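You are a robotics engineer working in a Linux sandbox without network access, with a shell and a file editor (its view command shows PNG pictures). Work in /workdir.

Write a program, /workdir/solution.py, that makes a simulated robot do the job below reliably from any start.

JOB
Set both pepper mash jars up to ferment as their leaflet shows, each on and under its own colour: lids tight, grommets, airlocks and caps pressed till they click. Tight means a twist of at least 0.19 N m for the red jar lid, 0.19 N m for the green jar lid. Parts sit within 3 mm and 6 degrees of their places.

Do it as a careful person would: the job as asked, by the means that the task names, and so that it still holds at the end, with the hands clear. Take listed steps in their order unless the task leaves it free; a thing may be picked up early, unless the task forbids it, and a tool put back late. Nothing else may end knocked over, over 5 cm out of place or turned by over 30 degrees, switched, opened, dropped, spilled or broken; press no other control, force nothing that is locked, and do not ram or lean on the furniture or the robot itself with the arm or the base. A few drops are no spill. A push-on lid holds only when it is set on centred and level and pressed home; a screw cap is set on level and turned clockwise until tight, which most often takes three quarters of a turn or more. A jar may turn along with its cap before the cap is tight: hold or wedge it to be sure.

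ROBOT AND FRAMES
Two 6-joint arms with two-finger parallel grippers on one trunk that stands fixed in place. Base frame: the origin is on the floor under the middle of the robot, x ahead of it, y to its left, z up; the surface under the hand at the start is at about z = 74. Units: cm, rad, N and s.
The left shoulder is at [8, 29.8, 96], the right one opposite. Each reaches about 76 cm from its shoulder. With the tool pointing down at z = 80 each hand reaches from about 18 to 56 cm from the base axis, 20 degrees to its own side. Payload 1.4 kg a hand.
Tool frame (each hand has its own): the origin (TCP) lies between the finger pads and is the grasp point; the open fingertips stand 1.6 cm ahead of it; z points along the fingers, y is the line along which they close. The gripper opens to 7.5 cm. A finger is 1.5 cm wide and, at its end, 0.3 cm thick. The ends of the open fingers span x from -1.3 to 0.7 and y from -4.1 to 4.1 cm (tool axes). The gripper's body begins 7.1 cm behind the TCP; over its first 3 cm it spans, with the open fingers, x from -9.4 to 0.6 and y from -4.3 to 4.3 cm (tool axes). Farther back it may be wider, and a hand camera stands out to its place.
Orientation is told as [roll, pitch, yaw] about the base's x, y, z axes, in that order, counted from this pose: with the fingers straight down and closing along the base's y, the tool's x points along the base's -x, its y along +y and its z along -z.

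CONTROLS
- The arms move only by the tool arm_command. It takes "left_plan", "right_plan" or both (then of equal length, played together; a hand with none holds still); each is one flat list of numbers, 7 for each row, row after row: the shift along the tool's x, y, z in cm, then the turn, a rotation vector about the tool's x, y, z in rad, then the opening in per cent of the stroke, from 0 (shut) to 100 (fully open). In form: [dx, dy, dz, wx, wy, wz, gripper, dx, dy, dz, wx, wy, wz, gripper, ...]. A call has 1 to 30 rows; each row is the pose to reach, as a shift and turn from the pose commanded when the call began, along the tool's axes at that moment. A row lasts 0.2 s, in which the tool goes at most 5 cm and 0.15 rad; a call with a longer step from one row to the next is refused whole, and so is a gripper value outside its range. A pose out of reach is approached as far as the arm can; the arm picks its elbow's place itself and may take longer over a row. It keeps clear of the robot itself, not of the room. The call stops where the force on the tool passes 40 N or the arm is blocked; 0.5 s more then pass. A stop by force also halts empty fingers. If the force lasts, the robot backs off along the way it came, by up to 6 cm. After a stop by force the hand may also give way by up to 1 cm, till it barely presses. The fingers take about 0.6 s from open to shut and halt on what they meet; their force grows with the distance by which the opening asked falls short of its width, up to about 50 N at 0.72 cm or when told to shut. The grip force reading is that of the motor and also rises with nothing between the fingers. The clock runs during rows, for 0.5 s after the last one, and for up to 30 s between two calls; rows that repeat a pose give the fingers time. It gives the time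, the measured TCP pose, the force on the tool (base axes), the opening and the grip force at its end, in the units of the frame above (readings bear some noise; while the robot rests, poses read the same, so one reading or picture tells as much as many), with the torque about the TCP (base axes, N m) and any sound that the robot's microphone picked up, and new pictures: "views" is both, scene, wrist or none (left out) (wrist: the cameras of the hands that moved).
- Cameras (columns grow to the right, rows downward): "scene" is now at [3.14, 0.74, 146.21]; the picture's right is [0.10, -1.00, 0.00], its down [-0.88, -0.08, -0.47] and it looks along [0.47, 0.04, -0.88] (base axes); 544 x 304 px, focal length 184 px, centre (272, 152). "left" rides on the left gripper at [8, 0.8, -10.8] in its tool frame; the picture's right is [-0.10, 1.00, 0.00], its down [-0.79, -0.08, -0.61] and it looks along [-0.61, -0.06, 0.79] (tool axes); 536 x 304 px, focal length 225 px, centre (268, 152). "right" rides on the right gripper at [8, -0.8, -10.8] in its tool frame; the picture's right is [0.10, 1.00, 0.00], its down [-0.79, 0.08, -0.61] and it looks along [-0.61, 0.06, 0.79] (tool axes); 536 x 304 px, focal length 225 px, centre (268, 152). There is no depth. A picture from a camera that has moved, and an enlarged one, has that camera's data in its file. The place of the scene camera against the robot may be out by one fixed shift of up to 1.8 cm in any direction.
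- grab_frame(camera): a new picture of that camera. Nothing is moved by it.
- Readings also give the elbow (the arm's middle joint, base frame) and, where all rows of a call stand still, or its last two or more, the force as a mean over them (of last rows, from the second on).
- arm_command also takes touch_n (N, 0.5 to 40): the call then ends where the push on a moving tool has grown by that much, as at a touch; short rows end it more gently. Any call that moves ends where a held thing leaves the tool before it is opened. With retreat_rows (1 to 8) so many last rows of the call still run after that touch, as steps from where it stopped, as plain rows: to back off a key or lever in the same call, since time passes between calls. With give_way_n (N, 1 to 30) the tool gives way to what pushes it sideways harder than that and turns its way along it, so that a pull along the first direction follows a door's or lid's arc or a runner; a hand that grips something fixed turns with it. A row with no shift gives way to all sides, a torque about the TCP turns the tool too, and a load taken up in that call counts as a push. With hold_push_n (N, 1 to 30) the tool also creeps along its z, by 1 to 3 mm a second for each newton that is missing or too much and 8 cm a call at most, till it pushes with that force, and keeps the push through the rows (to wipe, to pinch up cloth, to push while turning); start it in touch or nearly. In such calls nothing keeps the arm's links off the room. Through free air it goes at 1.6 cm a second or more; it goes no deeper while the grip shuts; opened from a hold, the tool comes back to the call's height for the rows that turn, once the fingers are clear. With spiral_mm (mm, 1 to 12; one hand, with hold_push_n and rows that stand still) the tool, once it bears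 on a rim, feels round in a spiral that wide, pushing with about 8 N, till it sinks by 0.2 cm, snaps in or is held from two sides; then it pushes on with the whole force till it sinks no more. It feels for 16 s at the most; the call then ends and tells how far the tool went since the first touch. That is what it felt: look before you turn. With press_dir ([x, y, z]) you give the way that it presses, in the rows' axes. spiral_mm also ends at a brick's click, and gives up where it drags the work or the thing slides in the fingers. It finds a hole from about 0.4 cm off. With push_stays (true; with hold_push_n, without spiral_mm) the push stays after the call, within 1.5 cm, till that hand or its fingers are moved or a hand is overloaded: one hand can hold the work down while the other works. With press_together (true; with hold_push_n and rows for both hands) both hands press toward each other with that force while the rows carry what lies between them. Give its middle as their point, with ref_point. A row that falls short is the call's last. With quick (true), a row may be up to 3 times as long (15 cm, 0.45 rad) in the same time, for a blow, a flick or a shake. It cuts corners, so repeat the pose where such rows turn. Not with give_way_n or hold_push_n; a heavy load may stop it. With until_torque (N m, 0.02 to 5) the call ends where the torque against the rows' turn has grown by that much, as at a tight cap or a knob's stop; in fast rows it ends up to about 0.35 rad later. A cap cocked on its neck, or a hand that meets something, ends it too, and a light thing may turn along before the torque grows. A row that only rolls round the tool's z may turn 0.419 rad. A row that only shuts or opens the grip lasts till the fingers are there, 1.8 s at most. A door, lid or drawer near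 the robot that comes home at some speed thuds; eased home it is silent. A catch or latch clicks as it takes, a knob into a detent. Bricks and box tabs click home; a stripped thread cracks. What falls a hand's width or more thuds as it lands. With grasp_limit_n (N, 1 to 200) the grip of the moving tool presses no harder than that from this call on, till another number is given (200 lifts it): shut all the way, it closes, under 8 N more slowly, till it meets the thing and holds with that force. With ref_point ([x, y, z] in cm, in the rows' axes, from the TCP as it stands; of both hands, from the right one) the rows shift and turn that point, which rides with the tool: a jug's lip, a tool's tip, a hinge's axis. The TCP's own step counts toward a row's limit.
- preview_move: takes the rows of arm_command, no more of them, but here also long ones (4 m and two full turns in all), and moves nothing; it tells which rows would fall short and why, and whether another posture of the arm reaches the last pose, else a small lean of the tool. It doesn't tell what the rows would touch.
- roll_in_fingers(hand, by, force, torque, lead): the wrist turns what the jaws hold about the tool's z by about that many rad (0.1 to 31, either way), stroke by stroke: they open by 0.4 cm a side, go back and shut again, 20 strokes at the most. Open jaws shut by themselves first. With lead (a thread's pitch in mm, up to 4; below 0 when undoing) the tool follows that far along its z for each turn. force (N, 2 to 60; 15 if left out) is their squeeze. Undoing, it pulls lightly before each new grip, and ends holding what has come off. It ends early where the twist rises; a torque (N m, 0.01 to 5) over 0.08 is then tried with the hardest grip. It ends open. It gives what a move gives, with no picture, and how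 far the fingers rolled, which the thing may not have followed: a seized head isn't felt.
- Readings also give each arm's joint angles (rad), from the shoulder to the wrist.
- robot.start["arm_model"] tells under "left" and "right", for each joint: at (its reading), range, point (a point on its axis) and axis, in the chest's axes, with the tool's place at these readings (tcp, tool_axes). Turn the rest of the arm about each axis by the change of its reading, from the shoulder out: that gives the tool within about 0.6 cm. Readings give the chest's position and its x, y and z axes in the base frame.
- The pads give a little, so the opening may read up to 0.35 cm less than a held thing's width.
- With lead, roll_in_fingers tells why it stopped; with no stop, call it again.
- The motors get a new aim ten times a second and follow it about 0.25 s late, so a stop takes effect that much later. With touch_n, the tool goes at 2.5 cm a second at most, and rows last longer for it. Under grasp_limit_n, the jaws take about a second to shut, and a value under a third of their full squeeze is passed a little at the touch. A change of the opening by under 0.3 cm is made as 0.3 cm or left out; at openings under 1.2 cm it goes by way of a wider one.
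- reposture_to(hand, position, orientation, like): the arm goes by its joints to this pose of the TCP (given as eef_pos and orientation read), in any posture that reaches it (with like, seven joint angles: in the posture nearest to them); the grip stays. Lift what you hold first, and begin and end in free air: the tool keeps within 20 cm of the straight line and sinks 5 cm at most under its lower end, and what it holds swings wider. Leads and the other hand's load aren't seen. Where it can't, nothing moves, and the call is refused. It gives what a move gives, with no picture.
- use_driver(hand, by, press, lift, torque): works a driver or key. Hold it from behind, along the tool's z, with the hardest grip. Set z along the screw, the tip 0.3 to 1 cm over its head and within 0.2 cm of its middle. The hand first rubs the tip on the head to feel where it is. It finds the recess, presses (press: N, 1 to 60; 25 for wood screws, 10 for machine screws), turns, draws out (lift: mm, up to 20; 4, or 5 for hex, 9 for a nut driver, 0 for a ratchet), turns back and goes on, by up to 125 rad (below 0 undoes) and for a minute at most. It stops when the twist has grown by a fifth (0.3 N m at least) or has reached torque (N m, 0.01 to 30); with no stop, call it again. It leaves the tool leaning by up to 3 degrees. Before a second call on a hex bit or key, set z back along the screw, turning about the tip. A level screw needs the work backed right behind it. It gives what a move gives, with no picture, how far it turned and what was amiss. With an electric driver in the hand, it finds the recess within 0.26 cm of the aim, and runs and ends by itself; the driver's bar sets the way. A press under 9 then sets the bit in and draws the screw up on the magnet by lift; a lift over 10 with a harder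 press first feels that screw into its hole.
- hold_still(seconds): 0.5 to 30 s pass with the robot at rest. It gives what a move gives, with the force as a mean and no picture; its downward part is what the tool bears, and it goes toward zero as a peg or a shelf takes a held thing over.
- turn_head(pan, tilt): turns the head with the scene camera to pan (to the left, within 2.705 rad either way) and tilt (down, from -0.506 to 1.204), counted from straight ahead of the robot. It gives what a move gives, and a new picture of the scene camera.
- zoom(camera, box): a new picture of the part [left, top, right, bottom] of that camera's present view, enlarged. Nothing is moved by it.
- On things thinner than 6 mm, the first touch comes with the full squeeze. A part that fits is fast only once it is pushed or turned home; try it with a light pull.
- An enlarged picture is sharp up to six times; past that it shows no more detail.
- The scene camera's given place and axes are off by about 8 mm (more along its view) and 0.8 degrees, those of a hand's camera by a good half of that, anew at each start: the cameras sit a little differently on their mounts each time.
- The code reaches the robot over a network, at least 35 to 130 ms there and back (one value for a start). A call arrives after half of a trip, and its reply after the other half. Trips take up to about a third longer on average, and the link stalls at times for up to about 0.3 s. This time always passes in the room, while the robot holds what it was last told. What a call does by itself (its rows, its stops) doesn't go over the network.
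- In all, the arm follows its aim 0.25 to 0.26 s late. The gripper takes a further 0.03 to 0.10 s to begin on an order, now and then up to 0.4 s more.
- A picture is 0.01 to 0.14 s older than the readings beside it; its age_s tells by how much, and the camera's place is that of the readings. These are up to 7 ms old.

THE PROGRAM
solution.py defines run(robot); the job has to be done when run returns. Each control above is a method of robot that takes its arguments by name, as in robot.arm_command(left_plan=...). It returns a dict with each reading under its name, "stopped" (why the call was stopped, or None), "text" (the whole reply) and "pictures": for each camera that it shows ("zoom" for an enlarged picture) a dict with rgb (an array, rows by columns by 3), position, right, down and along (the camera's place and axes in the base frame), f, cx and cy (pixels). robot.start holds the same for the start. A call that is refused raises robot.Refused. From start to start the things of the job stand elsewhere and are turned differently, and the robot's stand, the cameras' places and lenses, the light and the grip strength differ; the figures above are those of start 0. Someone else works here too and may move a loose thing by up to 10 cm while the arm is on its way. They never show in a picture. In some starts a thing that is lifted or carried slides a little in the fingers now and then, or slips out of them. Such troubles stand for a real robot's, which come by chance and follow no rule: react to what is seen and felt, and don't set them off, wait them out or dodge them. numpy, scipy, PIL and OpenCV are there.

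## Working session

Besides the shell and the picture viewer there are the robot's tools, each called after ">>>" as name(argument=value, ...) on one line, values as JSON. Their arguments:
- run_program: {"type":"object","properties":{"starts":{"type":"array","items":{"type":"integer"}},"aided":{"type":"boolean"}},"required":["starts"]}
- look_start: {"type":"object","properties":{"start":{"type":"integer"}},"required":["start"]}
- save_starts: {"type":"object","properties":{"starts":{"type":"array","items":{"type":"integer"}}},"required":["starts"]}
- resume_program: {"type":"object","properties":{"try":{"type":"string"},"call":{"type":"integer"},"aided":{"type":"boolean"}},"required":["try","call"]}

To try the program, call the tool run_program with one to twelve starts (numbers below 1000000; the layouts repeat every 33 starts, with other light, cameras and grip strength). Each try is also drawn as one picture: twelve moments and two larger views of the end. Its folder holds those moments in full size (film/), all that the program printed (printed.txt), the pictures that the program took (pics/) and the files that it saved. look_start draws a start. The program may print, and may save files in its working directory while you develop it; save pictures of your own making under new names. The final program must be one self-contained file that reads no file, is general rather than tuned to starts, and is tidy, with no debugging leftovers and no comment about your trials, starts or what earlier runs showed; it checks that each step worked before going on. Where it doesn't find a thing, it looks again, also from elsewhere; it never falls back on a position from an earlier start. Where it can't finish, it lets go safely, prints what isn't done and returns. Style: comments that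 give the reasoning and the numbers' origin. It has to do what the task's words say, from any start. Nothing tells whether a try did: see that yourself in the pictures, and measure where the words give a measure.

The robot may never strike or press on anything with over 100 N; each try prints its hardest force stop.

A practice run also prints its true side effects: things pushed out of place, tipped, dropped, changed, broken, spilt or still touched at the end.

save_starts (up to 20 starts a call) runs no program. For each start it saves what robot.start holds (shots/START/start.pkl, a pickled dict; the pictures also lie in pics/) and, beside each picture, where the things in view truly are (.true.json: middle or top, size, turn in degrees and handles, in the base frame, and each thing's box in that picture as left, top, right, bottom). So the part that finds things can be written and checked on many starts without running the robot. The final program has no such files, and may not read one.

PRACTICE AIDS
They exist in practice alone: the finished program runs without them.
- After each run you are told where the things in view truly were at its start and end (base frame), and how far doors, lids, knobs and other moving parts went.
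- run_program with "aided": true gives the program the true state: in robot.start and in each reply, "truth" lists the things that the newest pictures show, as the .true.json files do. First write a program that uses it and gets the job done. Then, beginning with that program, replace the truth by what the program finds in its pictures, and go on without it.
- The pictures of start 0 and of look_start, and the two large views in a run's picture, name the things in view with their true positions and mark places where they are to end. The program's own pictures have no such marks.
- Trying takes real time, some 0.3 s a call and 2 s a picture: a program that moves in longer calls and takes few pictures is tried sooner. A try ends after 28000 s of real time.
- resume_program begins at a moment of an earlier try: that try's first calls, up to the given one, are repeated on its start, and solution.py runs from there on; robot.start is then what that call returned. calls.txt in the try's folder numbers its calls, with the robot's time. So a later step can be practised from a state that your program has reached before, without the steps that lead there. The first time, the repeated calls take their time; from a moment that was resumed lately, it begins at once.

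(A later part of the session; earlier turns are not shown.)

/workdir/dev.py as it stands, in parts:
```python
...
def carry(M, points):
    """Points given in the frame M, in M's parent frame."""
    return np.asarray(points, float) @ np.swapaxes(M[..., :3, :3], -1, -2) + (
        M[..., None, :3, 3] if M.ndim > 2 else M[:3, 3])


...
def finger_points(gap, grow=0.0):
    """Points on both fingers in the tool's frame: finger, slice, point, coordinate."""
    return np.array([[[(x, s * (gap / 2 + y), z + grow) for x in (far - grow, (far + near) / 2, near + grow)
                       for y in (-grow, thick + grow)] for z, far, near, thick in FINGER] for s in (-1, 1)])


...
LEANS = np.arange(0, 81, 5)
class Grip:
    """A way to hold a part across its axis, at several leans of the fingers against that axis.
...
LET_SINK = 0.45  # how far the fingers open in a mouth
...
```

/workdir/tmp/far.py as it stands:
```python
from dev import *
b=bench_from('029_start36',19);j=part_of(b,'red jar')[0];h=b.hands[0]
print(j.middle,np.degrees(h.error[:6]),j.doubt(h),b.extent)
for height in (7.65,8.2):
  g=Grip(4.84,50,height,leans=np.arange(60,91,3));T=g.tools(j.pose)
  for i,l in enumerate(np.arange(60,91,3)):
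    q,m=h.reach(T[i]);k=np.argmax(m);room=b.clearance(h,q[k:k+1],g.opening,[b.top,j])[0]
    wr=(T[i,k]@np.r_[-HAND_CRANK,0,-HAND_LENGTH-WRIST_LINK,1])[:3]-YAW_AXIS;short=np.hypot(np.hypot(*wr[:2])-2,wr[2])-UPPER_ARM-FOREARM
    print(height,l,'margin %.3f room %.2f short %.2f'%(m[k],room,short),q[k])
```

```bash
cd /workdir && cat src/g_hand.py src/h_bench.py
```

```text
# ---------------------------------------------------------------------------
# A hand: where it truly is, and how to move it in spite of its soft joints
# ---------------------------------------------------------------------------

# From the readings while stepping in free air and while pressing on the table: a joint is a
# spring (N m/rad) with friction (N m), which grows by a share of the torque that it bears.
STIFFNESS = np.array([80.0, 80.0, 80.0, 10.0, 10.0, 10.0])
FRICTION = np.array([0.28, 0.26, 0.28, 0.06, 0.055, 0.055])
FRICTION_SHARE = np.array([0.085, 0.085, 0.085, 0.04, 0.085, 0.085])
PULSE_GAIN = np.array([0.4, 0.7, 0.3, 0.1, 0.4, 0.4])  # how much more than a small step its pulse must be
# From pictures of known things: the true angles differ from the read ones by fixed offsets,
# by a slack that changes with the posture, by backlash at the base and by give at the wrist.
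OFFSET, SLACK = np.radians([1.0, 1.7, 1.7, 1.7, 1.7, 2.0]), np.radians([0.1, 0.08, 0.1, 0.14, 0.14, 0.14])
BACKLASH, WRIST_GIVE = 0.003, 0.005
FULL_GAP = 7.5
# Rough weights: the link (see links()), how many joints carry it, its middle, and newtons.
WEIGHTS = [(0, 2, (0, 0, 13), 14.0), (1, 3, (0, 0, 12), 10.0), (2, 4, (0, 0, 4), 7.0), (4, 6, (-4.4, 0, -10.5), 11.0)]

# Slices through a finger: height along the tool, its two edges, and its thickness.
FINGER = np.array([(1.55, -0.3, 0.65, 0.3), (0.8, -1.1, 0.72, 0.42), (0.0, -1.9, 0.8, 0.5), (-1.0, -2.6, 0.9, 0.65),
                   (-2.0, -3.3, 1.0, 1.05), (-3.2, -4.1, 1.15, 1.5), (-4.6, -6.0, 1.3, 2.05), (-6.0, -8.5, 1.4, 2.5)])


def finger_points(gap, grow=0.0):
    """Points on both fingers in the tool's frame: finger, slice, point, coordinate."""
    return np.array([[[(x, s * (gap / 2 + y), z + grow) for x in (far - grow, (far + near) / 2, near + grow)
                       for y in (-grow, thick + grow)] for z, far, near, thick in FINGER] for s in (-1, 1)])


def own_weight(q, side):
    """The torques (N m) with which the joints hold the arm up."""
    frames, screws, total = links(q, side), jacobian(q, side), 0.0
    for link, joints, middle, weight in WEIGHTS:
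        lever = np.cross((frames[link] @ np.r_[middle, 1.0])[..., :3], UP)
        total = total + weight * (np.arange(6) < joints) * (screws[..., 2, :] + (lever[..., None] * screws[..., 3:, :]).sum(-2)) / 100
    return total


class Trouble(Exception):
    """A step went wrong in a way that calls for a new look at the table."""


class Overload(Trouble):
    """The robot has stopped a move."""


class Hand:
    def __init__(self, robot, belief, name):
        self.robot, self.belief, self.name, self.side = robot, belief, name, SIDE[name]
        self.error = np.zeros(12)  # offsets, then slack
        self.flank = 0.0  # the way the base joint last turned, -1 to 1
        self.held = self.grasp = self.taken = None  # the part, its grip, and the tool's pose on it at first
        self.load, self.opening = 0.0, FULL_GAP
        self.sounds, self.dropped = "", False
        self.take(robot.start)
        self.aim = self.read
        belief.enrol(self, np.r_[OFFSET, SLACK])
        self.picture = robot.start["pictures"][name]
        mount = inverse(self.read) @ camera_pose(self.picture)
        self.camera = Node(belief, self, self.pose @ mount, spread(0.45, 0.45, 0.4, 0.4))
        self.fingers = [Thing(self, kind, None, self.pose @ shift(y=side * FULL_GAP / 2), np.zeros(6))
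                        for kind, side in (("left finger", 1), ("right finger", -1))]

    def take(self, reply):
        """The joint angles are read more finely than the tool's orientation, and its position more finely still."""
        self.gap = reply[self.name + "_finger_gap"]
        self.force, self.moment = np.array(reply[self.name + "_contact_force"]), np.array(reply[self.name + "_moment"])
        q = np.delete(reply[self.name + "_joint angles"], 2)
        place = forward(q, self.side)[:3, 3]
        self.read_angles = q + 0.8 * np.linalg.pinv((about(place) @ jacobian(q, self.side))[:3], 0.1) @ (reply[self.name + "_eef_pos"] - place)
        self.read = forward(self.read_angles, self.side)
        self.nudge(np.zeros(12))

    def misreading(self, q, flank):
        """True less read joint angles."""
        sag = own_weight(q, self.side) * [0, 0, 0, -WRIST_GIVE, 0, 0]
        return self.error[:6] + self.error[6:] + sag - np.multiply.outer(flank, [BACKLASH, 0, 0, 0, 0, 0])

    def dead_band(self, q, effort=0.0):
        """How far each joint trails its aim."""
        return (FRICTION + FRICTION_SHARE * np.abs(own_weight(q, self.side) + effort)) / STIFFNESS

    def burden(self, q):
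        return torques(q, self.side, carry(self.held.local, self.held.pivot), self.load * UP) if self.load else 0.0

    def nudge(self, step):
        self.error = self.error + step
        self.angles = self.read_angles + self.misreading(self.read_angles, self.flank)
        self.pose = forward(self.angles, self.side)
        self.screws = jacobian(self.angles, self.side)

    def slopes(self):
        slopes = np.zeros((6, len(self.belief.covariance)))
        slopes[:, self.block] = np.c_[self.screws, self.screws]
        return slopes

    def reach(self, poses):
        """True joint angles for true poses, and how far the joints keep from their limits (rad).

        A nearly straight elbow has little reach left, so there 9 cm of reach count as one rad.
        Folded past 2.8 rad, the arm meets itself.
        """
        q, margin = solve(poses, self.side)
        read = q - self.error[:6]
        room = np.minimum(read - JOINT_LOW, JOINT_HIGH - [0, 0, 0.25, 0, 0, 0] - read).min(-1)
        bend = np.minimum(q, read)[..., 2] - ELBOW_STRAIGHT
        reserve = (UPPER_ARM + FOREARM) * (1 - np.cos(bend / 2)) * np.sign(bend) / 9
        return q, np.where(q[..., 2] > ELBOW_STRAIGHT, np.minimum(room, reserve), margin - 0.2)

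    def send(self, aims, **options):
        """Plays aims for the read joint angles, in as many rows as their steps need."""
        aims = np.clip(np.r_[[solve(self.aim, self.side)[0]], aims], JOINT_LOW + [0.01, 0.01, 0.08, 0.01, 0.01, 0.01], JOINT_HIGH - 0.01)
        poses = forward(aims, self.side)
        steps = inverse(poses[:-1]) @ poses[1:]
        counts = np.maximum(np.linalg.norm(steps[:, :3, 3], axis=1) / 4.6, np.linalg.norm(rotvec(steps[:, :3, :3]), axis=1) / 0.135)
        poses = forward(np.concatenate([np.linspace(a, b, int(count) + 2)[1:]
                                        for a, b, count in zip(aims, aims[1:], counts)]), self.side)
        for part in np.array_split(poses, -(-len(poses) // 30)):
            rows = inverse(self.aim) @ part
            rows = np.c_[rows[:, :3, 3], rotvec(rows[:, :3, :3]), np.full(len(part), 100 * self.opening / FULL_GAP)]
            reply = self.robot.arm_command(**{self.name + "_plan": rows.ravel().tolist()}, **options)
            self.take(reply)
            self.sounds += str(reply.get("heard") or "")
            self.aim = part[-1]
            if reply["stopped"]:
                self.dropped |= "left the tool" in reply["stopped"]
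                self.stay()
                raise Overload(reply["stopped"])

    def stay(self):
        """A stop leaves the robot with an aim that it doesn't tell, so it is given a known one."""
        self.aim = self.read
        try:
            self.take(self.robot.reposture_to(
                hand=self.name, position=self.aim[:3, 3].tolist(), like=np.insert(self.read_angles, 2, 0).tolist(),
                orientation=Rotation.from_matrix(self.aim[:3, :3] @ TOOL_DOWN).as_euler("xyz").tolist()))
        except self.robot.Refused:
            pass  # the unknown aim is less than a centimetre from here

    def move(self, aims, steps):
        """Plays the aims, and books what the steps of the joints do to their backlash and slack."""
        start = self.read_angles[0]
        try:
            self.send(aims)
        finally:
            for step in steps[:, 0] + (self.read_angles[0] - start - steps[:, 0].sum()) / len(steps):
                self.flank = np.clip(self.flank + step / BACKLASH, -1, 1)
            keep = 0.95 * np.exp(-np.abs(steps).sum(0).max() / 0.3)
            self.error[6:] *= keep
            self.belief.loosen(self, np.r_[np.full(6, 1e-4), SLACK * np.sqrt(1 - keep ** 2)], np.repeat([1.0, keep], 6))
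            self.nudge(np.zeros(12))

    def follow(self, path, push=0.0, at=(0.0, 0.0, 0.0)):
        """Goes through true joint angles, one set a row, leading each joint by its dead band.

        Meanwhile a point of the tool is to push down with so many newtons.
        Just aiming lower would also push sideways, by half as much.
        """
        steps = np.diff(np.r_[[self.angles], path], axis=0)
        ways, flanks = [np.zeros(6)], [self.flank]
        for step in steps:
            ways.append(np.clip(ways[-1] + step / 0.002, -1, 1))
            flanks.append(np.clip(flanks[-1] + step[0] / 0.001, -1, 1))
        effort = torques(path, self.side, at, -np.multiply.outer(push, UP)) + self.burden(path)
        leads = self.dead_band(path, effort) * ways[1:]
        self.move(path - self.misreading(path, np.array(flanks[1:])) + leads + effort / STIFFNESS, steps)

    def jog(self, step):
        """Moves some joints a little and rests all of them in the middle of their dead bands.

        A short pulse lands within 3 mrad; a slow ramp sticks and slips, and scatters twice as far.
        """
        burden = self.burden(self.angles)
        rest = self.read_angles + step + burden / STIFFNESS
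        pulse = np.sign(step) * (self.dead_band(self.angles, burden) + 0.002) + np.clip(PULSE_GAIN * step, -0.01, 0.01)
        self.move(np.array([rest + pulse, rest]), step[None])

    def glide(self, *poses, speed=8.0):
        """Goes straight through the poses at so many cm/s, easing off at the end."""
        path, start = [], self.pose
        for pose in poses:
            step = offset_from(pose, start, np.zeros(3))
            rows = int(np.ceil(max(np.linalg.norm(step[:3]), 15 * np.linalg.norm(step[3:])) / (0.2 * speed) + 0.01))
            share = np.arange(1, rows + 1) / rows
            if pose is poses[-1]:
                share = np.sin(np.arange(1, rows + 2) / (rows + 1) * np.pi / 2)
            path.append(between(start, pose, share))
            start = pose
        self.follow(solve(np.concatenate(path), self.side)[0])

    def shoulder_step(self, angles, point, height):
        """The step of the shoulder alone that takes a point of the tool to the height."""
        step = np.zeros(6)
        for _ in range(2):
            place = carry(forward(angles + step, self.side), point)
            step[1] += (height - place[2]) / (about(place) @ jacobian(angles + step, self.side))[2, 1]
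        return step

    def take_aim(self, goal, point, over, within=0.05):
        """Hovers so that sink() will land a point of the tool where the goal has it.

        A move of all joints scatters by a millimetre, since the big ones stick and slip. So
        the wrist makes the last corrections, and then only the shoulder moves.
        Tells whether the hand had to move.
        """
        height = carry(goal, point)[2]
        scale = np.r_[within, within, 0.01, np.radians([1.2, 1.2, 0.8])]
        for attempt in range(10):
            landing = self.angles + self.shoulder_step(self.angles, point, height)
            miss = offset_from(goal, forward(landing, self.side), point) / scale
            if max(np.hypot(*miss[:2]) / (1 + attempt / 10), *np.abs(miss[3:]) / (1 + attempt / 3)) < 1:
                break
            slopes = about(carry(goal, point)) @ jacobian(landing, self.side) / scale[:, None]
            step = np.linalg.lstsq(slopes, miss, rcond=None)[0]
            step[np.abs(step) < [0.012, 0, 0.014, 0, 0, 0]] = 0
            free = [1, 3, 4, 5]
            step[free] += np.linalg.lstsq(slopes[:, free], miss - slopes @ step, rcond=None)[0]
            step[np.abs(step) < [0, 9, 0, 0.0013, 0.0013, 0.005]] = 0
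            if abs(carry(forward(self.angles + step, self.side), point)[2] - height - over) > 0.5 * over:
                step += self.shoulder_step(self.angles + step, point, height + over)
            self.jog(step)
        return attempt > 0

    def trim(self, point, place):
        """Takes a point of the tool over the place by the wrist alone."""
        here, step = carry(self.pose, point), np.zeros(6)
        step[3:5] = np.linalg.lstsq((about(here) @ self.screws)[:2, 3:5], (place - here)[:2], rcond=0.2)[0]
        self.jog(np.where(np.abs(step) < 0.0013, 0, step))

    def sink(self, point, height, within=0.08, stride=0.9):
        """Takes a point of the tool up or down to the height by the shoulder alone.

        Tells whether it got there; on what is in the way it presses with about 2 N.
        """
        for _ in range(6):
            before = carry(self.pose, point)[2]
            if abs(height - before) < within:
                return True
            way = np.clip(height - before, -stride, stride)
            self.jog(self.shoulder_step(self.angles, point, before + way))
            if abs(way) > 0.3 and (carry(self.pose, point)[2] - before) / way < 0.25:
                break
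        return False

    def grip(self, opening, force=None):
        self.opening = float(np.clip(opening, 0, FULL_GAP))
        self.send(solve(self.aim, self.side)[0][None], **({"grasp_limit_n": force} if force else {}))

    def finger_hulls(self):
        """For each finger the corners of two convex pieces that enclose it."""
        fingers = carry(self.pose, finger_points(self.gap, 0.08 + 2 * self.camera.doubt(self)))
        return [[finger[part].reshape(-1, 3) for part in (slice(0, 4), slice(3, 8))] for finger in fingers]


# ---------------------------------------------------------------------------
# The bench: what stands where, how to look at it, and how to get about without touching it
# ---------------------------------------------------------------------------

# Balls that stand for an arm, by pictures of it: link (see links()), centre and radius.
BALLS = ([(0, (0, 0, z), 4.8) for z in (11, 17, 22)] + [(1, (0, 0, 0), 5.8)]
         + [(1, (-1, 0, z), 4.8) for z in (6, 11, 16, 21)] + [(2, (0, 0, 0), 4.6)]
         + [(2, (x, 0, WRIST_LINK), 3.8) for x in (0, -4, -7.5)]
         + [(4, (-HAND_CRANK, 0, z), 3.3) for z in (-11, -14)]
         + [(4, (x, y, -8.2), 1.9) for x in (-7.9, -4.4, -0.9) for y in (-3, 0, 3)]
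         + [(4, (x, 0, -12.3), 1.2) for x in (1, 3.5, 6)] + [(4, (8.7, 0, -11.7), 2.4)])
RADII = np.array([radius for _, _, radius in BALLS])
FAR = 4.0  # distances are of no interest beyond this
# What the robot keeps its hands away from, as preview_move tells, seen from an arm's yaw axis:
# the plate that the arms stand on, and the arm's own foot.
BODY = Shape(drums=[(8.0, 60, 106)], boxes=[np.array([(-40, -72, 60), (12, 12, 86)])])

PARTS = ([("stand", None), ("rack", None), ("rack", None)]
< truncated lines 275-304 >
... self.extent = table_extent(self.overview)
        self.explore()

    def furnish(self):
        """A wall runs along the table's left and far edges, and a fridge stands at its right."""
        (near, right), (far, left) = self.extent
        SHAPES["top"] = Shape(boxes=[np.array([(near, right, 0), (far, left, TABLE_Z)])])
        SHAPES["walls"] = Shape(boxes=np.array([[(-99, left + 0.5, 0), (199, 199, 199)], [(far, -199, 0), (199, 199, 199)],
                                                [(near - 6, -199, 0), (199, right - 2.5, 87)]]))
        SHAPES["plate"] = Shape(boxes=[np.array([(-30, -42, 80), (16, 42, 89)])])  # hides near things from the hands
        self.top, self.walls, self.plate = (Thing(self.table, kind, None, self.table.pose, np.zeros(6))
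                                            for kind in ("top", "walls", "plate"))
        self.to_come = [Thing(self.stand, "finished jar", None, self.stand.pose @ shift(x, POCKET_Y), np.zeros(6))
                        for x in (-POCKET_X, POCKET_X)]

    @contextmanager
    def imagine(self, more=(), less=()):
        """For planning with things that are not there yet, or without some that are."""
        known = self.known
        self.known = [thing for thing in known if thing not in less] + list(more)
        try:
            yield
        finally:
            self.known = known

    def loose(self, part):
        return part.parent is self.table

    def stack(self, thing):
        """The thing, all that it stands on and, but for the stand, all that is fitted to these."""
        under = self.stack(thing.parent) if isinstance(thing.parent, Thing) else []
        return under + [part for part in self.known if part.parent is thing and (thing.kind != "stand")] + [thing]

    def other(self, hand):
        return self.hands[hand is self.hands[0]]

    def make_way(self, worker=None):
        for hand in self.hands:
            if hand is not worker:
                self.travel(hand, parked(hand))
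                if hand.opening > 2 and not hand.held:
                    hand.grip(1.5)  # open fingers would hide the stand from its camera

    def enlarged_scene(self):
        """The table in a picture that is pieced together from fourfold enlargements."""
        low, high = self.extent
        pixels = self.overview.project(lattice(np.r_[low, TABLE_Z], np.r_[high, TABLE_Z + 9]))
        size = np.array([self.overview.width, self.overview.height])
        tile = size // 4
        counts = np.minimum(np.ceil(np.ptp(pixels, axis=0) / tile).astype(int), 4)
        corner = np.clip((pixels.min(0) + pixels.max(0) - counts * tile) // 2, 0, size - counts * tile).astype(int)
        return View(stitch([self.robot.zoom(camera="scene", box=np.r_[at, at + tile].tolist())["pictures"]["zoom"]
                            for at in corner + tile * np.array(list(np.ndindex(*counts)))]), self.camera)

    def explore(self):
        """Finds everything for the first time."""
        view = self.enlarged_scene()
        pose = find_leaflet(view, tints(view, *self.extent), self.extent)
        leaflet = [] if pose is None else [Thing(self.table, "leaflet", None, pose, spread(0.7, 0.1, 1.0, 1.0))]
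        self.known += leaflet
        self.find(view, self.missing())
        fit([view], leaflet, self.known)
        self.extent = table_extent(view)
        self.furnish()
        self.look_round()

    def survey(self):
        """Checks that all things are still in their places and looks for the missing ones, also from elsewhere."""
        self.make_way()
        view = self.enlarged_scene()
        for kinds in (("stand", "jar"), SHAPES):  # a tall thing that was moved may now hide a small one
            suspects = [part for part in self.parts if part.kind in kinds and self.loose(part)]
            for part in suspects:
                self.belief.loosen(part, spread(0.3, 0, 0, 3))
            for part, shares in fit([view], self.landmarks(), self.known).items():
                if part in suspects and shares.max() < 0.45:
                    self.known.remove(part)
            self.find(view, {part: FOUND for part in suspects if part not in self.known})
        if self.missing():
            self.look_round()

    def missing(self):
        """The parts that aren't known, each with the score that a find has to beat."""
        return {part: FOUND for part in self.parts if part not in self.known}

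    def find(self, view, wanted):
        tint, found = tints(view, *self.extent), []
        for part in wanted:
            others, poses = [thing for thing in self.known if thing is not part], resting_poses(part.kind)
            if any(thing.rides_on(part) for thing in others):  # jars may hide the labels that tell the stand's ends apart
                poses = poses[poses[:, :2, 0] @ part.pose[:2, 0] > 0]
            score, pose = locate(view, tint, self.extent, part, others, poses)
            if score > wanted[part]:
                part.put(self.table, pose, spread(0.5, 0.02, 0.2, 5))
                self.known, wanted[part] = others + [part], score
                found.append(part)
        fit([view], found, self.known)

    def view(self, hand, picture):
        """A view through a hand's camera, with that gripper and the other arm masked."""
        other, bare = self.other(hand), View(picture, hand.camera)
        covers = sum(hand.finger_hulls(), [carry(hand.pose, lattice((-10, -6.5, -7.5), (1.6, 6.5, -6.2)))])
        near_finger = other.finger_hulls()[int(carry(inverse(other.pose), bare.eye)[1] > 0)]
        arm = balls(other.angles, other.side)[:, None] + RADII[:, None, None] * unit(lattice(-np.ones(3), np.ones(3)))
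        return View(picture, hand.camera, covers + [hull for hull in near_finger + list(arm) if bare.depth(hull).min() > 3])

    def landmarks(self):
        """The printed lines of the leaflet would be mistaken for its edges."""
        return [thing for thing in self.known if thing.kind != "leaflet"]

    def look_round(self):
        """Takes the whole table in with each hand's camera, which also sees what hides from the head.

        Pictures in three postures tell the errors of the joints from those of the table's place.
        """
        wanted = self.missing()
        for hand in self.hands:
            self.make_way(hand)
            hand.opening = FULL_GAP
            for pose in (tool_pose((30, 5 + 17 * hand.side, 96), -0.3 * hand.side, 0.15),
                         tool_pose((40, 3 + 12 * hand.side, 97), -0.4 * hand.side, 0.45), parked(hand)):
                with suppress(Trouble):  # where there is no room, the other postures have to do
                    self.travel(hand, pose)
                view = self.view(hand, self.robot.grab_frame(camera=hand.name)["pictures"][hand.name])
                fit([view], self.landmarks() + hand.fingers, self.known + [self.plate])
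                self.find(view, wanted)

    def close_up(self, hand, focus):
        """An enlarged picture round the things."""
        sketch = View(hand.picture, hand.camera)
        pixels = sketch.project(np.concatenate([carry(thing.pose, thing.shape.skin()) for thing in focus]))
        size = np.array([sketch.width, sketch.height])
        border = sketch.scale(focus[0]) * (0.8 + 2 * focus[0].doubt(hand))
        box = np.rint(size * np.clip(((np.ptp(pixels, axis=0) + 2 * border) / size).max(), 1 / 6, 0.7))
        corner = np.clip((pixels.min(0) + pixels.max(0) - box) // 2, 0, size - box)
        reply = self.robot.zoom(camera=hand.name, box=np.r_[corner, corner + box].astype(int).tolist())
        return self.view(hand, reply["pictures"]["zoom"])

    def look(self, hand, part, *host, wide=False):
        """One camera tells depth only to 3 mm or so, so that of the parked hand looks on from the side.

        Gives for each thing the best share of its edges that a picture has met.
        """
        views, onlooker = [self.close_up(hand, (part, *host))], self.other(hand)
        sketch = View(onlooker.picture, onlooker.camera)
        if sketch.inside(sketch.project(part.middle)):
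            # What counts in its picture is how the things stand to each other, not where they are.
            self.belief.loosen(onlooker, np.r_[np.zeros(6), SLACK / 2])
            views.append(self.close_up(onlooker, (part, *host)))
        around = [self.view(hand, self.robot.grab_frame(camera=hand.name)["pictures"][hand.name])] if wide else []
        fingers = hand.fingers if hand.gap > 7.4 else []
        focus = set(sum((self.stack(thing) for thing in (part, *host)), fingers))
        sunk = [thing for thing in self.known if thing.kind == "weight" and thing is not part and not self.loose(thing)]

        def read():
            met = fit(views + around, self.landmarks() + fingers, self.known + [self.plate], focus)
            return sum(shares.sum() for thing, shares in met.items() if thing in focus and thing not in sunk), met, self.belief.state()

        # Now and then something has shifted by more than the filter allows for. So the pictures
        # are read once more with wide doubts, and this counts if it meets clearly more edges.
        prior, narrow = self.belief.state(), read()
        self.belief.restore(prior)
        self.belief.loosen(hand, np.r_[np.zeros(6), 2 * SLACK])
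        for thing in self.known:
            if thing is hand.held or thing in sunk:
                self.belief.loosen(thing, 1.5 * SLIDE if thing is hand.held else spread(0.25, 0.05, 0, 0))
            elif thing in focus and self.loose(thing):
                self.belief.loosen(thing, spread(0.3, 0, 0, 2))
        score, met, state = read()
        if score < narrow[0] + 0.1:
            score, met, state = narrow
        self.belief.restore(state)
        if hand.held in met and met[hand.held].max() < 0.5 and follow_slide(views, hand.held):
            met = read()[1]
        return {thing: shares.max() for thing, shares in met.items()}

    def clearance(self, hand, q, gap, spare=()):
        """For each set of joint angles the least distance between the arm and anything else.

        The fingers and what they hold may touch the things to spare.
        """
        tips = finger_points(gap).reshape(-1, 3)
        if hand.held:
            tips = np.r_[tips, carry(hand.held.local, hand.held.shape.skin())]
        arm = balls(q, hand.side)
        points = np.concatenate([arm, carry(forward(q, hand.side), tips)], 1)
        radii = np.r_[RADII, np.zeros(len(tips))]
        other = self.other(hand)
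        theirs = np.r_[balls(other.angles, other.side), [other.pose[:3, 3] - 2 * other.pose[:3, 2]]]
        apart = cdist(arm.reshape(-1, 3), theirs) - np.r_[RADII, 6.0]
        least = np.minimum((apart.min(1).reshape(len(q), -1) - RADII).min(1) - 1.5, FAR)
        as_read = (balls(q - hand.error[:6], hand.side) * [1, hand.side, 1] - YAW_AXIS * [1, 1, 0])[:, 8:]
        least = np.minimum(least, (BODY.distance(as_read) - RADII[8:]).min(1))
        for thing in self.known + [self.top, self.walls]:
            if thing is not hand.held:
                count = len(RADII) if thing in spare else len(radii)
                rows, columns = np.nonzero(cdist(points[:, :count].reshape(-1, 3), [thing.middle]).reshape(len(q), -1)
                                           < radii[:count] + thing.shape.size + FAR)
                distance = thing.shape.distance(carry(inverse(thing.pose), points[rows, columns])) - radii[columns]
                np.minimum.at(least, rows, distance)
        return least

    def detours(self, hand, start, goal):
        """Ways to the goal as lists of poses: straight, up and over, and then by chance."""
        yield [goal]
        shoulder = YAW_AXIS * [1, hand.side, 1]

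        def moved(pose, height, back):
            towards = unit((shoulder - pose[:3, 3]) * [1, 1, 0])
            return frame(p=back * towards + max(height - pose[2, 3], 0) * UP) @ pose

        for height in range(80, 110, 4):
            for leave, arrive in ((0, 0), (0, 7), (7, 0), (7, 7), (15, 15)):
                yield [moved(start, height, leave), moved(goal, height, arrive), goal]
        lean = np.arccos(np.clip(-start[2, 2], -1, 1))
        for _ in range(300):
            bearing, radius = self.random.uniform(-1.2, 0.4) * hand.side, self.random.uniform(22, 50)
            point = shoulder + (radius * np.cos(bearing), radius * np.sin(bearing), self.random.uniform(-10, 14))
            via = tool_pose(point, bearing + self.random.uniform(-0.4, 0.4), lean if hand.load else self.random.uniform(0.2, 1.0))
            height, back = self.random.uniform(76, 98), self.random.uniform(0, 8)
            yield [moved(start, height, back), via, moved(goal, height, back), goal]

    def travel(self, hand, goal, spare=()):
        """Goes to the goal with room to spare, and the slower the less room there is."""
        start = hand.pose
        if np.linalg.norm(offset_from(goal, start, np.zeros(3)) * [1, 1, 1, 22, 22, 22]) < 1.2:
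            return
        gap = max(hand.gap, hand.opening)
        ends, limits = hand.reach(np.array([start, goal]))
        room_at_ends = self.clearance(hand, ends, gap, spare)
        if limits[1] < 0 or room_at_ends[1] < -0.2:
            raise Trouble(f"no room for the {hand.name} hand")
        for wish in (2.5, 1.2):
            for corners in self.detours(hand, start, goal):
                legs = [np.linalg.norm(offset_from(b, a, np.zeros(3)) * [1, 1, 1, 22, 22, 22]) for a, b in zip([start] + corners, corners)]
                poses = np.concatenate([between(a, b, np.linspace(0, 1, int(leg) + 2)[1:])
                                        for a, b, leg in zip([start] + corners, corners, legs)])
                q, margin = hand.reach(poses)
                if margin.min() < min(0.06, limits.min() - 0.01):
                    continue
                way = np.concatenate([sum(legs[:i]) + np.linspace(0, leg, int(leg) + 2)[1:] for i, leg in enumerate(legs)])
                room = self.clearance(hand, q, gap, spare)
                needed = np.minimum(room_at_ends[0] + 0.12 * way, room_at_ends[1] + 0.12 * (way[-1] - way)) - 0.25
                if (room > np.minimum(needed, wish)).all():
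                    to_corner = np.abs(way[:, None] - np.cumsum([0] + legs)).min(1)
                    speed = np.minimum(np.minimum(5 + 5 * np.maximum(room, 0), 5 + 3 * to_corner), 14 if hand.load else 21)
                    clock = np.cumsum(np.diff(np.r_[0, way]) / speed)
                    ticks = np.linspace(0, clock[-1], int(clock[-1] / 0.2) + 2)[1:]
                    q = np.r_[[hand.angles], q]
                    hand.follow(np.stack([np.interp(ticks, np.r_[0, clock], angle) for angle in q.T], 1))
                    if np.abs(hand.angles - q[-1]).max() > 0.05:
                        hand.stay()
                        raise Trouble(f"the {hand.name} hand has fallen short")
                    return
        raise Trouble(f"no free way for the {hand.name} hand")
```

```bash
cd /workdir && cat src/a_head.py src/c_shapes.py src/d_belief.py; ./py tmp/far.py; cat tmp/wt.py tmp/e10.py
```

```text
"""Sets both pepper mash jars up to ferment, in the order of their leaflet.

The scene camera finds the parts. From then on one Kalman filter keeps the poses of all
parts, the cameras' mounts and the errors of the arms' joints, and every picture of a hand
camera corrects it by the edges of the parts' known shapes. Each part is picked up with a
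lean of the hand that also reaches its place, or else is first put down nearer.
"""
from contextlib import contextmanager, suppress

import cv2
import numpy as np
from scipy.spatial.distance import cdist
from scipy.spatial.transform import Rotation


# ---------------------------------------------------------------------------
# The shapes of the things. Sizes are in cm, measured in close-up pictures.
# A thing's own frame has its origin under its middle, and z points up as it is fitted.
# ---------------------------------------------------------------------------

TABLE_Z, TABLE_SIZE = 74.0, (63.3, 73.7)


class Shape:
    """Edges that show in a picture, and the solids behind them.

    Edges are rings (radius, height), the outlines of barrels (radius, from, to, and x and y if
    they are off the axis) and of cones (ring, ring), and lines (point, point); the true ones
    may be off by blur.
    Solids are drums (radius, from, to) and boxes (low corner, high corner).
    Where a thing is of glass, only the boxes of its filling hide edges.
    """

    def __init__(self, rings=(), barrels=(), cones=(), lines=(), drums=(), boxes=(), filling=None, blur=0.03):
        self.rings, self.drums, self.boxes, self.blur = rings, drums, boxes, blur
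        self.cones = [((r, z0), (r, z1), centre or (0, 0)) for r, z0, z1, *centre in barrels] + [(*cone, (0, 0)) for cone in cones]
        self.opaque = (drums, boxes) if filling is None else ((), filling)
        self.lines = np.array(lines, float).reshape(-1, 2, 3)
        corners = [(s * r, s * r, z) for r, z0, z1 in drums for s, z in ((-1, z0), (1, z1))]
        corners += [corner for box in boxes for corner in box]
        self.low, self.high = np.min(corners, 0), np.max(corners, 0)
        self.middle = (self.low + self.high) / 2
        self.size = np.linalg.norm(self.high - self.low) / 2

    def distance(self, points):
        """How far points in the shape's frame lie outside it."""
        out, height = np.hypot(points[..., 0], points[..., 1]), points[..., 2]
        beyond = [np.stack([out - r, np.maximum(z0 - height, height - z1)], -1) for r, z0, z1 in self.drums]
        beyond += [np.maximum(low - points, points - high) for low, high in self.boxes]
        return np.min([np.linalg.norm(np.maximum(b, 0), axis=-1) + np.minimum(b.max(-1), 0) for b in beyond], 0)

    def skin(self):
        """Points round the ends of the solids, which stand for a carried thing."""
        around = np.arange(12) * np.pi / 6
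        points = [(r * np.cos(a), r * np.sin(a), z) for r, z0, z1 in self.drums for z in (z0, z1) for a in around]
        for low, high in self.boxes:
            points += list(lattice(low, high))
        return np.array(points)


def lattice(low, high):
    """27 points that fill a box."""
    return np.stack(np.meshgrid(*np.linspace(low, high, 3).T), -1).reshape(-1, 3)


def oblong(x, y, half_x, half_y, z, trim):
    """The four edges of a level rectangle, each shortened by trim at both ends."""
    a, b = half_x - trim, half_y - trim
    return ([((x - a, y + s * half_y, z), (x + a, y + s * half_y, z)) for s in (-1, 1)]
            + [((x + s * half_x, y - b, z), (x + s * half_x, y + b, z)) for s in (-1, 1)])


def block(x, y, half_x, half_y, z0, z1):
    return np.array([(x - half_x, y - half_y, z0), (x + half_x, y + half_y, z1)])


def finger_shape(side):
    """The outline of one finger as its hand's camera sees it; the pad lies in y = 0."""
    lines = np.array(FINGER_LINES) * [1, side, 1]
    return Shape(lines=lines, boxes=[block(0, side * 0.5, 2.0, 0.5, -3.5, 1.5)], filling=[])


FINGER_LINES = [((-0.67, 0, 1.2), (-1.82, 0, -0.1)), ((-2.15, 0, -0.7), (-3.85, 0, -3.4)),
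                ((0.7, 0.23, 1.3), (0.9, 0.46, -0.9)), ((1.0, 0.47, -1.5), (1.25, 1.39, -4.4))]
POCKET_X, POCKET_Y, POCKET_FLOOR = 5.79, 0.57, 1.0
LABEL_Y = -4.26
LEAFLET_LEAN = np.radians(30)

SHAPES = {
    "stand": Shape(
        lines=oblong(0, 0, 11.5, 5.56, POCKET_FLOOR, 0.3) + oblong(0, 0, 11.42, 5.48, 0, 0.3)
        + [edge for x in (-POCKET_X, POCKET_X) for edge in oblong(x, POCKET_Y, 3.68, 3.68, 3.13, 0.2)
           + oblong(x, POCKET_Y, 2.88, 2.88, 3.13, 0.2) + oblong(x, LABEL_Y, 3.45, 0.87, POCKET_FLOOR, 0.1)],
        boxes=[block(0, 0, 11.43, 5.49, 0, POCKET_FLOOR)]
        + [block(x, POCKET_Y, 3.68, 3.68, 0, 3.13) for x in (-POCKET_X, POCKET_X)]),
    "rack": Shape(
        lines=oblong(0, 0, 2.8, 2.8, 0.44, 0.2) + oblong(0, 0, 1.36, 1.36, 2.32, 0.1)
        + oblong(0, 0, 0.54, 0.54, 2.32, 0.05),
        boxes=[block(0, 0, 2.8, 2.8, 0, 0.44), block(0, 0, 1.36, 1.36, 0, 2.32)]),
    "jar": Shape(
        rings=[(2.42, 9.1), (2.12, 9.1)],
        barrels=[(2.39, 7.6, 9.1)] + [(0.72, 0.8, 5.6, x, y) for x in (-1.82, 1.82) for y in (-1.82, 1.82)],
        lines=oblong(0, 0, 2.54, 2.54, 5.72, 0.7) + oblong(0, 0, 2.54, 2.54, 0.43, 0.7),
        drums=[(2.42, 7.0, 9.15)], boxes=[block(0, 0, 2.8, 2.8, 0, 7.2)], blur=0.12,
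        filling=[block(0, 0, x, y, 0.43, 5.72) for x, y in ((2.53, 1.85), (2.32, 2.32), (1.85, 2.53))]),
    "weight": Shape(
        rings=[(1.91, 0), (1.91, 0.75), (1.76, 0.9), (0.72, 2.1)], barrels=[(1.91, 0, 0.75)],
        cones=[((0.62, 0.9), (0.73, 2.05))], drums=[(1.91, 0, 0.75), (1.76, 0, 0.9), (0.62, 0, 2.14), (0.7, 1.8, 2.1)]),
    "lid": Shape(
        rings=[(2.8, 1.73), (0.72, 1.73), (2.78, 0)], barrels=[(2.78, 0, 1.73)], drums=[(2.78, 0, 1.73)]),
    "grommet": Shape(
        rings=[(1.19, 1.5), (0.54, 1.5), (1.19, 0.52), (0.71, 0)], barrels=[(1.19, 0.52, 1.5), (0.71, 0, 0.5)],
        drums=[(1.19, 0.52, 1.5), (0.71, 0, 0.6)]),
    "airlock": Shape(
        rings=[(1.69, 2.19), (1.69, 2.49), (1.67, 6.71), (0.42, 0.02), (0.47, 1.68), (0.85, 1.68)],
        barrels=[(1.66, 2.2, 6.6), (0.47, 0.15, 1.6)], cones=[((0.87, 1.68), (1.69, 2.19))],
        drums=[(1.69, 2.19, 6.7), (0.45, 0, 2.0), (0.85, 1.68, 2.2), (1.25, 1.95, 2.2)], blur=0.05),
    "bell": Shape(
        rings=[(0.96, 2.94), (1.11, 2.78), (1.11, 0)], barrels=[(1.11, 0, 2.78)],
        drums=[(1.11, 0, 2.78), (0.96, 0, 2.94)]),
    "cap": Shape(
        rings=[(1.85, 1.54), (1.97, 1.41), (1.97, 0)], barrels=[(1.97, 0, 1.41)],
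        drums=[(1.97, 0, 1.41), (1.85, 0, 1.54)]),
    "leaflet": Shape(
        lines=[((0, y, 0.5), (0, y, 30.0)) for y in (-21.0, 21.0)] + [((0, -20.5, 0), (0, 20.5, 0))],
        boxes=[block(0.3, 0, 0.3, 21.0, 0, 30.6)], blur=0.15),
    "finished jar": Shape(drums=[(2.9, 0, 10.8), (2.0, 10.8, 17.6)]),
    "left finger": finger_shape(1),
    "right finger": finger_shape(-1),
}


# ---------------------------------------------------------------------------
# What is known of the poses, and how well
# ---------------------------------------------------------------------------

def spread(across_cm, up_cm, tilt_deg, yaw_deg):
    """How far a pose may be off: one standard deviation for each part of a nudge."""
    return np.r_[across_cm, across_cm, up_cm, np.radians([tilt_deg, tilt_deg, yaw_deg])]


def nudged(pose, step, pivot):
    """The pose shifted by step[:3] and turned by step[3:] about the pivot."""
    R = rotmat(step[3:])
    return frame(R, pivot + step[:3] - R @ pivot) @ pose


def offset_from(pose, prior, pivot):
    """The step of nudged() that leads from the prior to the pose; pivot is in their own frame."""
    return np.r_[carry(pose, pivot) - carry(prior, pivot), rotvec(pose[:3, :3] @ prior[:3, :3].T)]


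def about(point):
    """Turns a nudge about the base's origin into the same nudge about the point."""
    matrix = np.eye(6)
    matrix[:3, 3:] = np.cross(point, np.eye(3))
    return matrix


class Belief:
    """An iterated Kalman filter. Its members hold their own values; it holds their covariance."""

    def __init__(self):
        self.covariance = np.zeros((0, 0))
        self.members = []

    def enrol(self, member, sigma):
        size = len(self.covariance)
        member.block = slice(size, size + len(sigma))
        self.covariance = np.pad(self.covariance, (0, len(sigma)))
        self.members.append(member)
        self.loosen(member, sigma)

    def loosen(self, member, sigma, keep=1.0):
        """Adds doubt; keep is the share of the old error that lasts."""
        keep = np.broadcast_to(keep, len(sigma))
        self.covariance[member.block] *= keep[:, None]
        self.covariance[:, member.block] *= keep
        self.covariance[member.block, member.block] += np.diag(np.square(sigma))

    def state(self):
        return self.covariance.copy(), [dict(vars(member)) for member in self.members]

    def restore(self, state):
        self.covariance = state[0].copy()
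        for member, values in zip(self.members, state[1]):
            vars(member).update(values)

    def absorb(self, rounds):
        """Takes in one measurement, which a generator makes anew after each step.

        A round gives the slopes of its residuals by the state, the residuals, their weights,
        and the size from which a residual is taken for a mistake.
        """
        size = len(self.covariance)
        moved, gain = np.zeros(size), np.eye(size)
        for slopes, found, weight, tolerance in rounds:
            step = np.zeros(size)
            for ease in (3.0, 1.5, 1.0, 1.0):
                miss = (found - slopes @ step) / (ease * tolerance)
                weighted = slopes * (weight / (1 + miss ** 2) ** 2)[:, None]
                gain = np.eye(size) + self.covariance @ (weighted.T @ slopes)
                step = np.linalg.solve(gain, self.covariance @ (weighted.T @ found) - moved)
            moved += step
            for member in self.members:
                member.nudge(step[member.block])
        narrowed = np.linalg.solve(gain, self.covariance)
        self.covariance = (narrowed + narrowed.T) / 2


class Node:
    """A pose that rides on a parent: the table, another thing or a hand."""

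    def __init__(self, belief, parent, pose, sigma, pivot=(0.0, 0.0, 0.0)):
        self.belief, self.parent, self.pivot = belief, parent, np.asarray(pivot, float)
        self.pose = pose
        belief.enrol(self, sigma)

    @property
    def pose(self):
        return self.parent.pose @ self.local if self.parent else self.local

    @pose.setter
    def pose(self, pose):
        self.local = inverse(self.parent.pose) @ pose if self.parent else pose

    def put(self, parent, pose, sigma):
        """Starts afresh on another parent; sigma is along the parent's axes."""
        self.parent = parent
        self.pose = pose
        self.belief.loosen(self, sigma, keep=0.0)

    def rides_on(self, other):
        return self.parent is other or (isinstance(self.parent, Node) and self.parent.rides_on(other))

    def nudge(self, step):
        if step.any():
            self.local = nudged(self.local, step, carry(self.local, self.pivot))

    def slopes(self):
        """The nudge about the base's origin that a step of the filter's state gives it."""
        slopes = self.parent.slopes() if self.parent else np.zeros((6, len(self.belief.covariance)))
        axes = self.parent.pose[:3, :3] if self.parent else np.eye(3)
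        slopes[:, self.block] = about(-carry(self.pose, self.pivot)) @ np.kron(np.eye(2), axes)
        return slopes

    def doubt(self, other):
        """The standard deviation of its place against the other's, at its worst, in cm."""
        slopes = (about(carry(self.pose, self.pivot)) @ (self.slopes() - other.slopes()))[:3]
        return np.sqrt(max(np.linalg.eigvalsh(slopes @ self.belief.covariance @ slopes.T)[-1], 0.0))


class Thing(Node):
    def __init__(self, parent, kind, colour, pose, sigma):
        self.kind, self.colour, self.shape = kind, colour, SHAPES[kind]
        super().__init__(parent.belief, parent, pose, sigma, self.shape.middle)

    @property
    def name(self):
        return f"{self.colour} {self.kind}" if self.colour else self.kind

    @property
    def middle(self):
        return carry(self.pose, self.pivot)
[81.21 42.71 78.57] [-1.95  0.85 -1.08  0.94 -0.98 -1.52] 0.3992882966980329 [[ 36.75 -27.25]
 [101.75  46.75]]
7.65 60 margin -0.455 room 2.45 short 3.19 [-0.16  1.52  0.24  0.34  1.59  0.01]
7.65 63 margin -0.383 room 1.70 short 2.31 [-0.16  1.54  0.24  0.26  1.59  0.01]
7.65 66 margin -0.318 room 0.95 short 1.50 [-0.16  1.56  0.24  0.19  1.59  0.01]
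7.65 69 margin -0.260 room 0.17 short 0.77 [-0.16  1.58  0.24  0.12  1.59  0.01]
7.65 72 margin -0.210 room -0.59 short 0.13 [-0.16  1.6   0.24  0.04  1.59  0.01]
7.65 75 margin 0.046 room -1.18 short -0.42 [-0.16  1.5   0.49 -0.16  1.59  0.01]
7.65 78 margin 0.097 room -1.39 short -0.87 [-0.16  1.47  0.61 -0.3   1.59  0.  ]
7.65 81 margin 0.136 room -1.10 short -1.22 [-0.16  1.46  0.68 -0.41  1.59  0.  ]
7.65 84 margin 0.164 room -1.78 short -1.47 [-0.16  1.47  0.72 -0.51  1.59  0.  ]
7.65 87 margin 0.186 room -1.76 short -1.67 [-0.16  1.47  0.75 -0.6   1.59  0.  ]
7.65 90 margin 0.199 room -2.05 short -1.79 [-0.16  1.48  0.77 -0.68  1.59  0.  ]
8.2 60 margin -0.457 room 2.96 short 3.22 [-0.16  1.51  0.24  0.35  1.59  0.01]
8.2 63 margin -0.384 room 2.23 short 2.33 [-0.16  1.53  0.24  0.27  1.59  0.01]
8.2 66 margin -0.319 room 1.48 short 1.51 [-0.16  1.55  0.24  0.2   1.59  0.01]
8.2 69 margin -0.260 room 0.71 short 0.77 [-0.16  1.57  0.24  0.13  1.59  0.01]
8.2 72 margin -0.209 room -0.05 short 0.12 [-0.16  1.59  0.24  0.05  1.59  0.01]
8.2 75 margin 0.050 room -0.71 short -0.44 [-0.16  1.49  0.5  -0.16  1.59  0.01]
8.2 78 margin 0.101 room -1.15 short -0.91 [-0.16  1.46  0.62 -0.29  1.59  0.  ]
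8.2 81 margin 0.142 room -1.09 short -1.28 [-0.16  1.45  0.69 -0.41  1.59  0.  ]
8.2 84 margin 0.172 room -1.24 short -1.54 [-0.16  1.45  0.73 -0.51  1.59  0.  ]
8.2 87 margin 0.195 room -1.43 short -1.76 [-0.16  1.46  0.76 -0.6   1.59  0.  ]
8.2 90 margin 0.210 room -1.50 short -1.88 [-0.16  1.47  0.78 -0.68  1.59  0.  ]
import sys,glob,re,gzip,pickle
from dev import *
from multiprocessing import Pool
def job(d):
    marks=[];cur=None;last=0
    for l in open(d+'/log.txt'):
        m=re.match(r'== (\w+) (\w+)',l)
        if m:
            if cur and last: marks.append((cur,last))
            cur=m[1][0]+m[2][:3]
        m=re.search(r'#(\d+) met',l)
        if m: last=int(m[1])
    marks.append((cur,last));out={'red':[],'green':[]}
    for name,n in marks:
        now=pickle.load(gzip.open(f'{d}/ov/{n:03d}.pkl'))[3]
        for c in out:
            j=[t for t in now if t['name']==c+' mash jar']
            w=[t for t in now if 'weight' in t['name'] and j and np.hypot(*(np.array(t['centre'])-j[0]['centre'])[:2])<1]
            if w:
                o=np.rint(10*(np.array(w[0]['centre'])-j[0]['centre'])[:2]).astype(int).tolist()
                if not out[c] or out[c][-1][1]!=o: out[c].append((name,o))
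    return d[5:]+'\n'+'\n'.join('   '+c[0]+' '+' '.join('%s%d,%d'%(a,*b) for a,b in v) for c,v in out.items())
with Pool(2) as p: print('\n'.join(p.map(job,sorted(glob.glob(f'runs/{sys.argv[1]}_start*')))))
# trace the weight through the lid step
LAST=[None]
_send2=Hand.send
def send2(s,aims,**o):
    try: return _send2(s,aims,**o)
    finally:
        w=W[0]
        if w and w.seat.kind=='lid' and w.hand is s and np.linalg.norm(s.pose[:3,3]-w.seat.host.middle)<9:
            s.robot.grab_frame(camera='scene');j=truth_of(w.seat.host)
            t=[t for t in SPY[0].now if 'weight' in t['name'] and np.hypot(*(np.array(t['centre'])-j['centre'])[:2])<1]
            st=[t for t in SPY[0].now if t['name']=='jar stand'][0]
            x=(j['centre'],j['yaw'],j['tilt'],t and t[0]['centre'],t and t[0]['yaw'],st['centre'][:2],st['yaw'])
            who=[f.name for f in traceback.extract_stack()[:-1] if f.name not in('g','move','send','send2','rel')][-3:]
            log('   W' if x!=LAST[0] else '   w',SPY[0].calls,who,*x,'F',s.force.round(0));LAST[0]=x
Hand.send=send2
STEPS[3:]=[]
```

```bash
cd /workdir && ./py tmp/wt.py 029; cat > tmp/low.py <<'E'
from dev import *
for h in (1.25,1.45,1.6):
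  g=Grip(1.44,30,h);out=[]
  for lean,hold in zip(LEANS,g.holds):
    if lean>60: break
    slices = finger_points(1.44 + LET_SINK)
    f = carry(hold, np.linspace(slices[:, :-1], slices[:, 1:], 8).reshape(-1, 3))
    tw=f[np.hypot(f[:,0],f[:,1])>2.12-0.25]
    out.append('%d:%.1f'%(lean,9.15-tw[:,2].min()+0.1))
  print(h,*out)
E
./py tmp/low.py; grep -h -A14 "== .* weight" runs/029_start*/log.txt | grep -E "at seat" | head -40; grep -n "PINCH =" src/*.py
```

```text
029_start36
   r 
   g gwei-1,-1 glid-1,-2 ggro0,-2 gair1,-2
029_start37
   r rwei-1,-1 rlid-2,-1 glid-3,-2 rgro-2,-1
   g gwei0,0 ggro0,1 gair1,0 rbel0,0 rcap1,0 gcap1,1
029_start38
   r rwei-1,0 rlid0,0 rair-1,0
   g gwei0,-2 glid0,-1
029_start39
   r rwei-1,0 rlid-2,-1
   g gwei3,0 glid-3,0 gair-3,-1 gcap-3,0
029_start41
   r rwei1,2 rlid0,2 glid0,1 rgro1,1 rair1,2
   g gwei-1,-1 rlid-1,0 glid-2,1 ggro-2,0 gair-1,-1
029_start42
   r rwei-2,-3 rlid0,-1 glid-1,-1 rgro0,-1 ggro-1,-1
   g gwei-1,1 rlid-1,0 glid1,1 gair0,1 gcap1,1
029_start43
   r rwei-1,1 rlid-2,-1
   g gwei1,1 rlid1,0 glid1,-1 gair1,-2 gcap1,-1
029_start45
   r rwei-2,-1 rlid-2,0 rcap-3,0
   g gwei1,2 glid0,2 gair1,1 rbel0,1 gbel1,1
029_start46
   r rwei2,-1 rlid1,0 rgro1,-1 rair1,0 rcap2,0
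   g gwei2,0 glid0,-1
029_start50
   r rwei0,-1 rlid-1,-1 rgro-1,0 rcap-2,0
   g gwei1,0 rgro0,0 ggro0,-1 gair1,-1
029_start66
   r rwei1,0 rlid2,0
   g gwei0,0 rlid-1,0 glid0,0
029_start67
   r rwei0,0 rair-1,1
   g gwei0,1 glid-1,1 ggro0,1 gair-1,1
1.25 0:7.1 5:7.0 10:6.7 15:6.5 20:6.3 25:6.4 30:6.6 35:6.8 40:6.9 45:7.0 50:7.2 55:7.3 60:7.4
1.45 0:6.9 5:6.8 10:6.5 15:6.3 20:6.1 25:6.2 30:6.4 35:6.6 40:6.7 45:6.8 50:7.0 55:7.1 60:7.2
1.6 0:6.8 5:6.6 10:6.3 15:6.2 20:5.9 25:6.1 30:6.3 35:6.5 40:6.6 45:6.7 50:6.8 55:6.9 60:7.1
  at seat left lean 44 gap 1.33 stroke 0 r 63
  at seat left lean 24 gap 1.34 stroke 0 r 53
  at seat left lean 34 gap 1.32 stroke 0 r 58
  at seat left lean 20 gap 1.35 stroke 0 r 49
  at seat left lean 40 gap 1.35 stroke 0 r 54
  at seat right lean 34 gap 1.34 stroke 0 r 57
  at seat right lean 20 gap 1.34 stroke 0 r 49
  at seat left lean 15 gap 1.34 stroke 0 r 45
  at seat left lean 29 gap 1.31 stroke 0 r 55
  at seat right lean 45 gap 1.33 stroke 0 r 62
  at seat right lean 30 gap 1.34 stroke 0 r 56
  at seat right lean 40 gap 1.33 stroke 0 r 62
  at seat left lean 39 gap 1.29 stroke 0 r 57
  at seat left lean 20 gap 1.35 stroke 0 r 48
  at seat left lean 44 gap 1.35 stroke 0 r 51
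  at seat left lean 29 gap 1.34 stroke 0 r 57
  at seat right lean 40 gap 1.34 stroke 0 r 59
  at seat right lean 41 gap 1.34 stroke 0 r 60
  at seat left lean 34 gap 1.34 stroke 0 r 53
  at seat left lean 20 gap 1.34 stroke 0 r 46
  at seat left lean 40 gap 1.33 stroke 0 r 42
  at seat left lean 40 gap 1.33 stroke 0 r 48
  at seat left lean 25 gap 1.33 stroke 0 r 52
src/e_vision.py:7:PINCH = np.array([0.15, 0.0, 1.15])  # the point of the tool that goes on a part's axis
```

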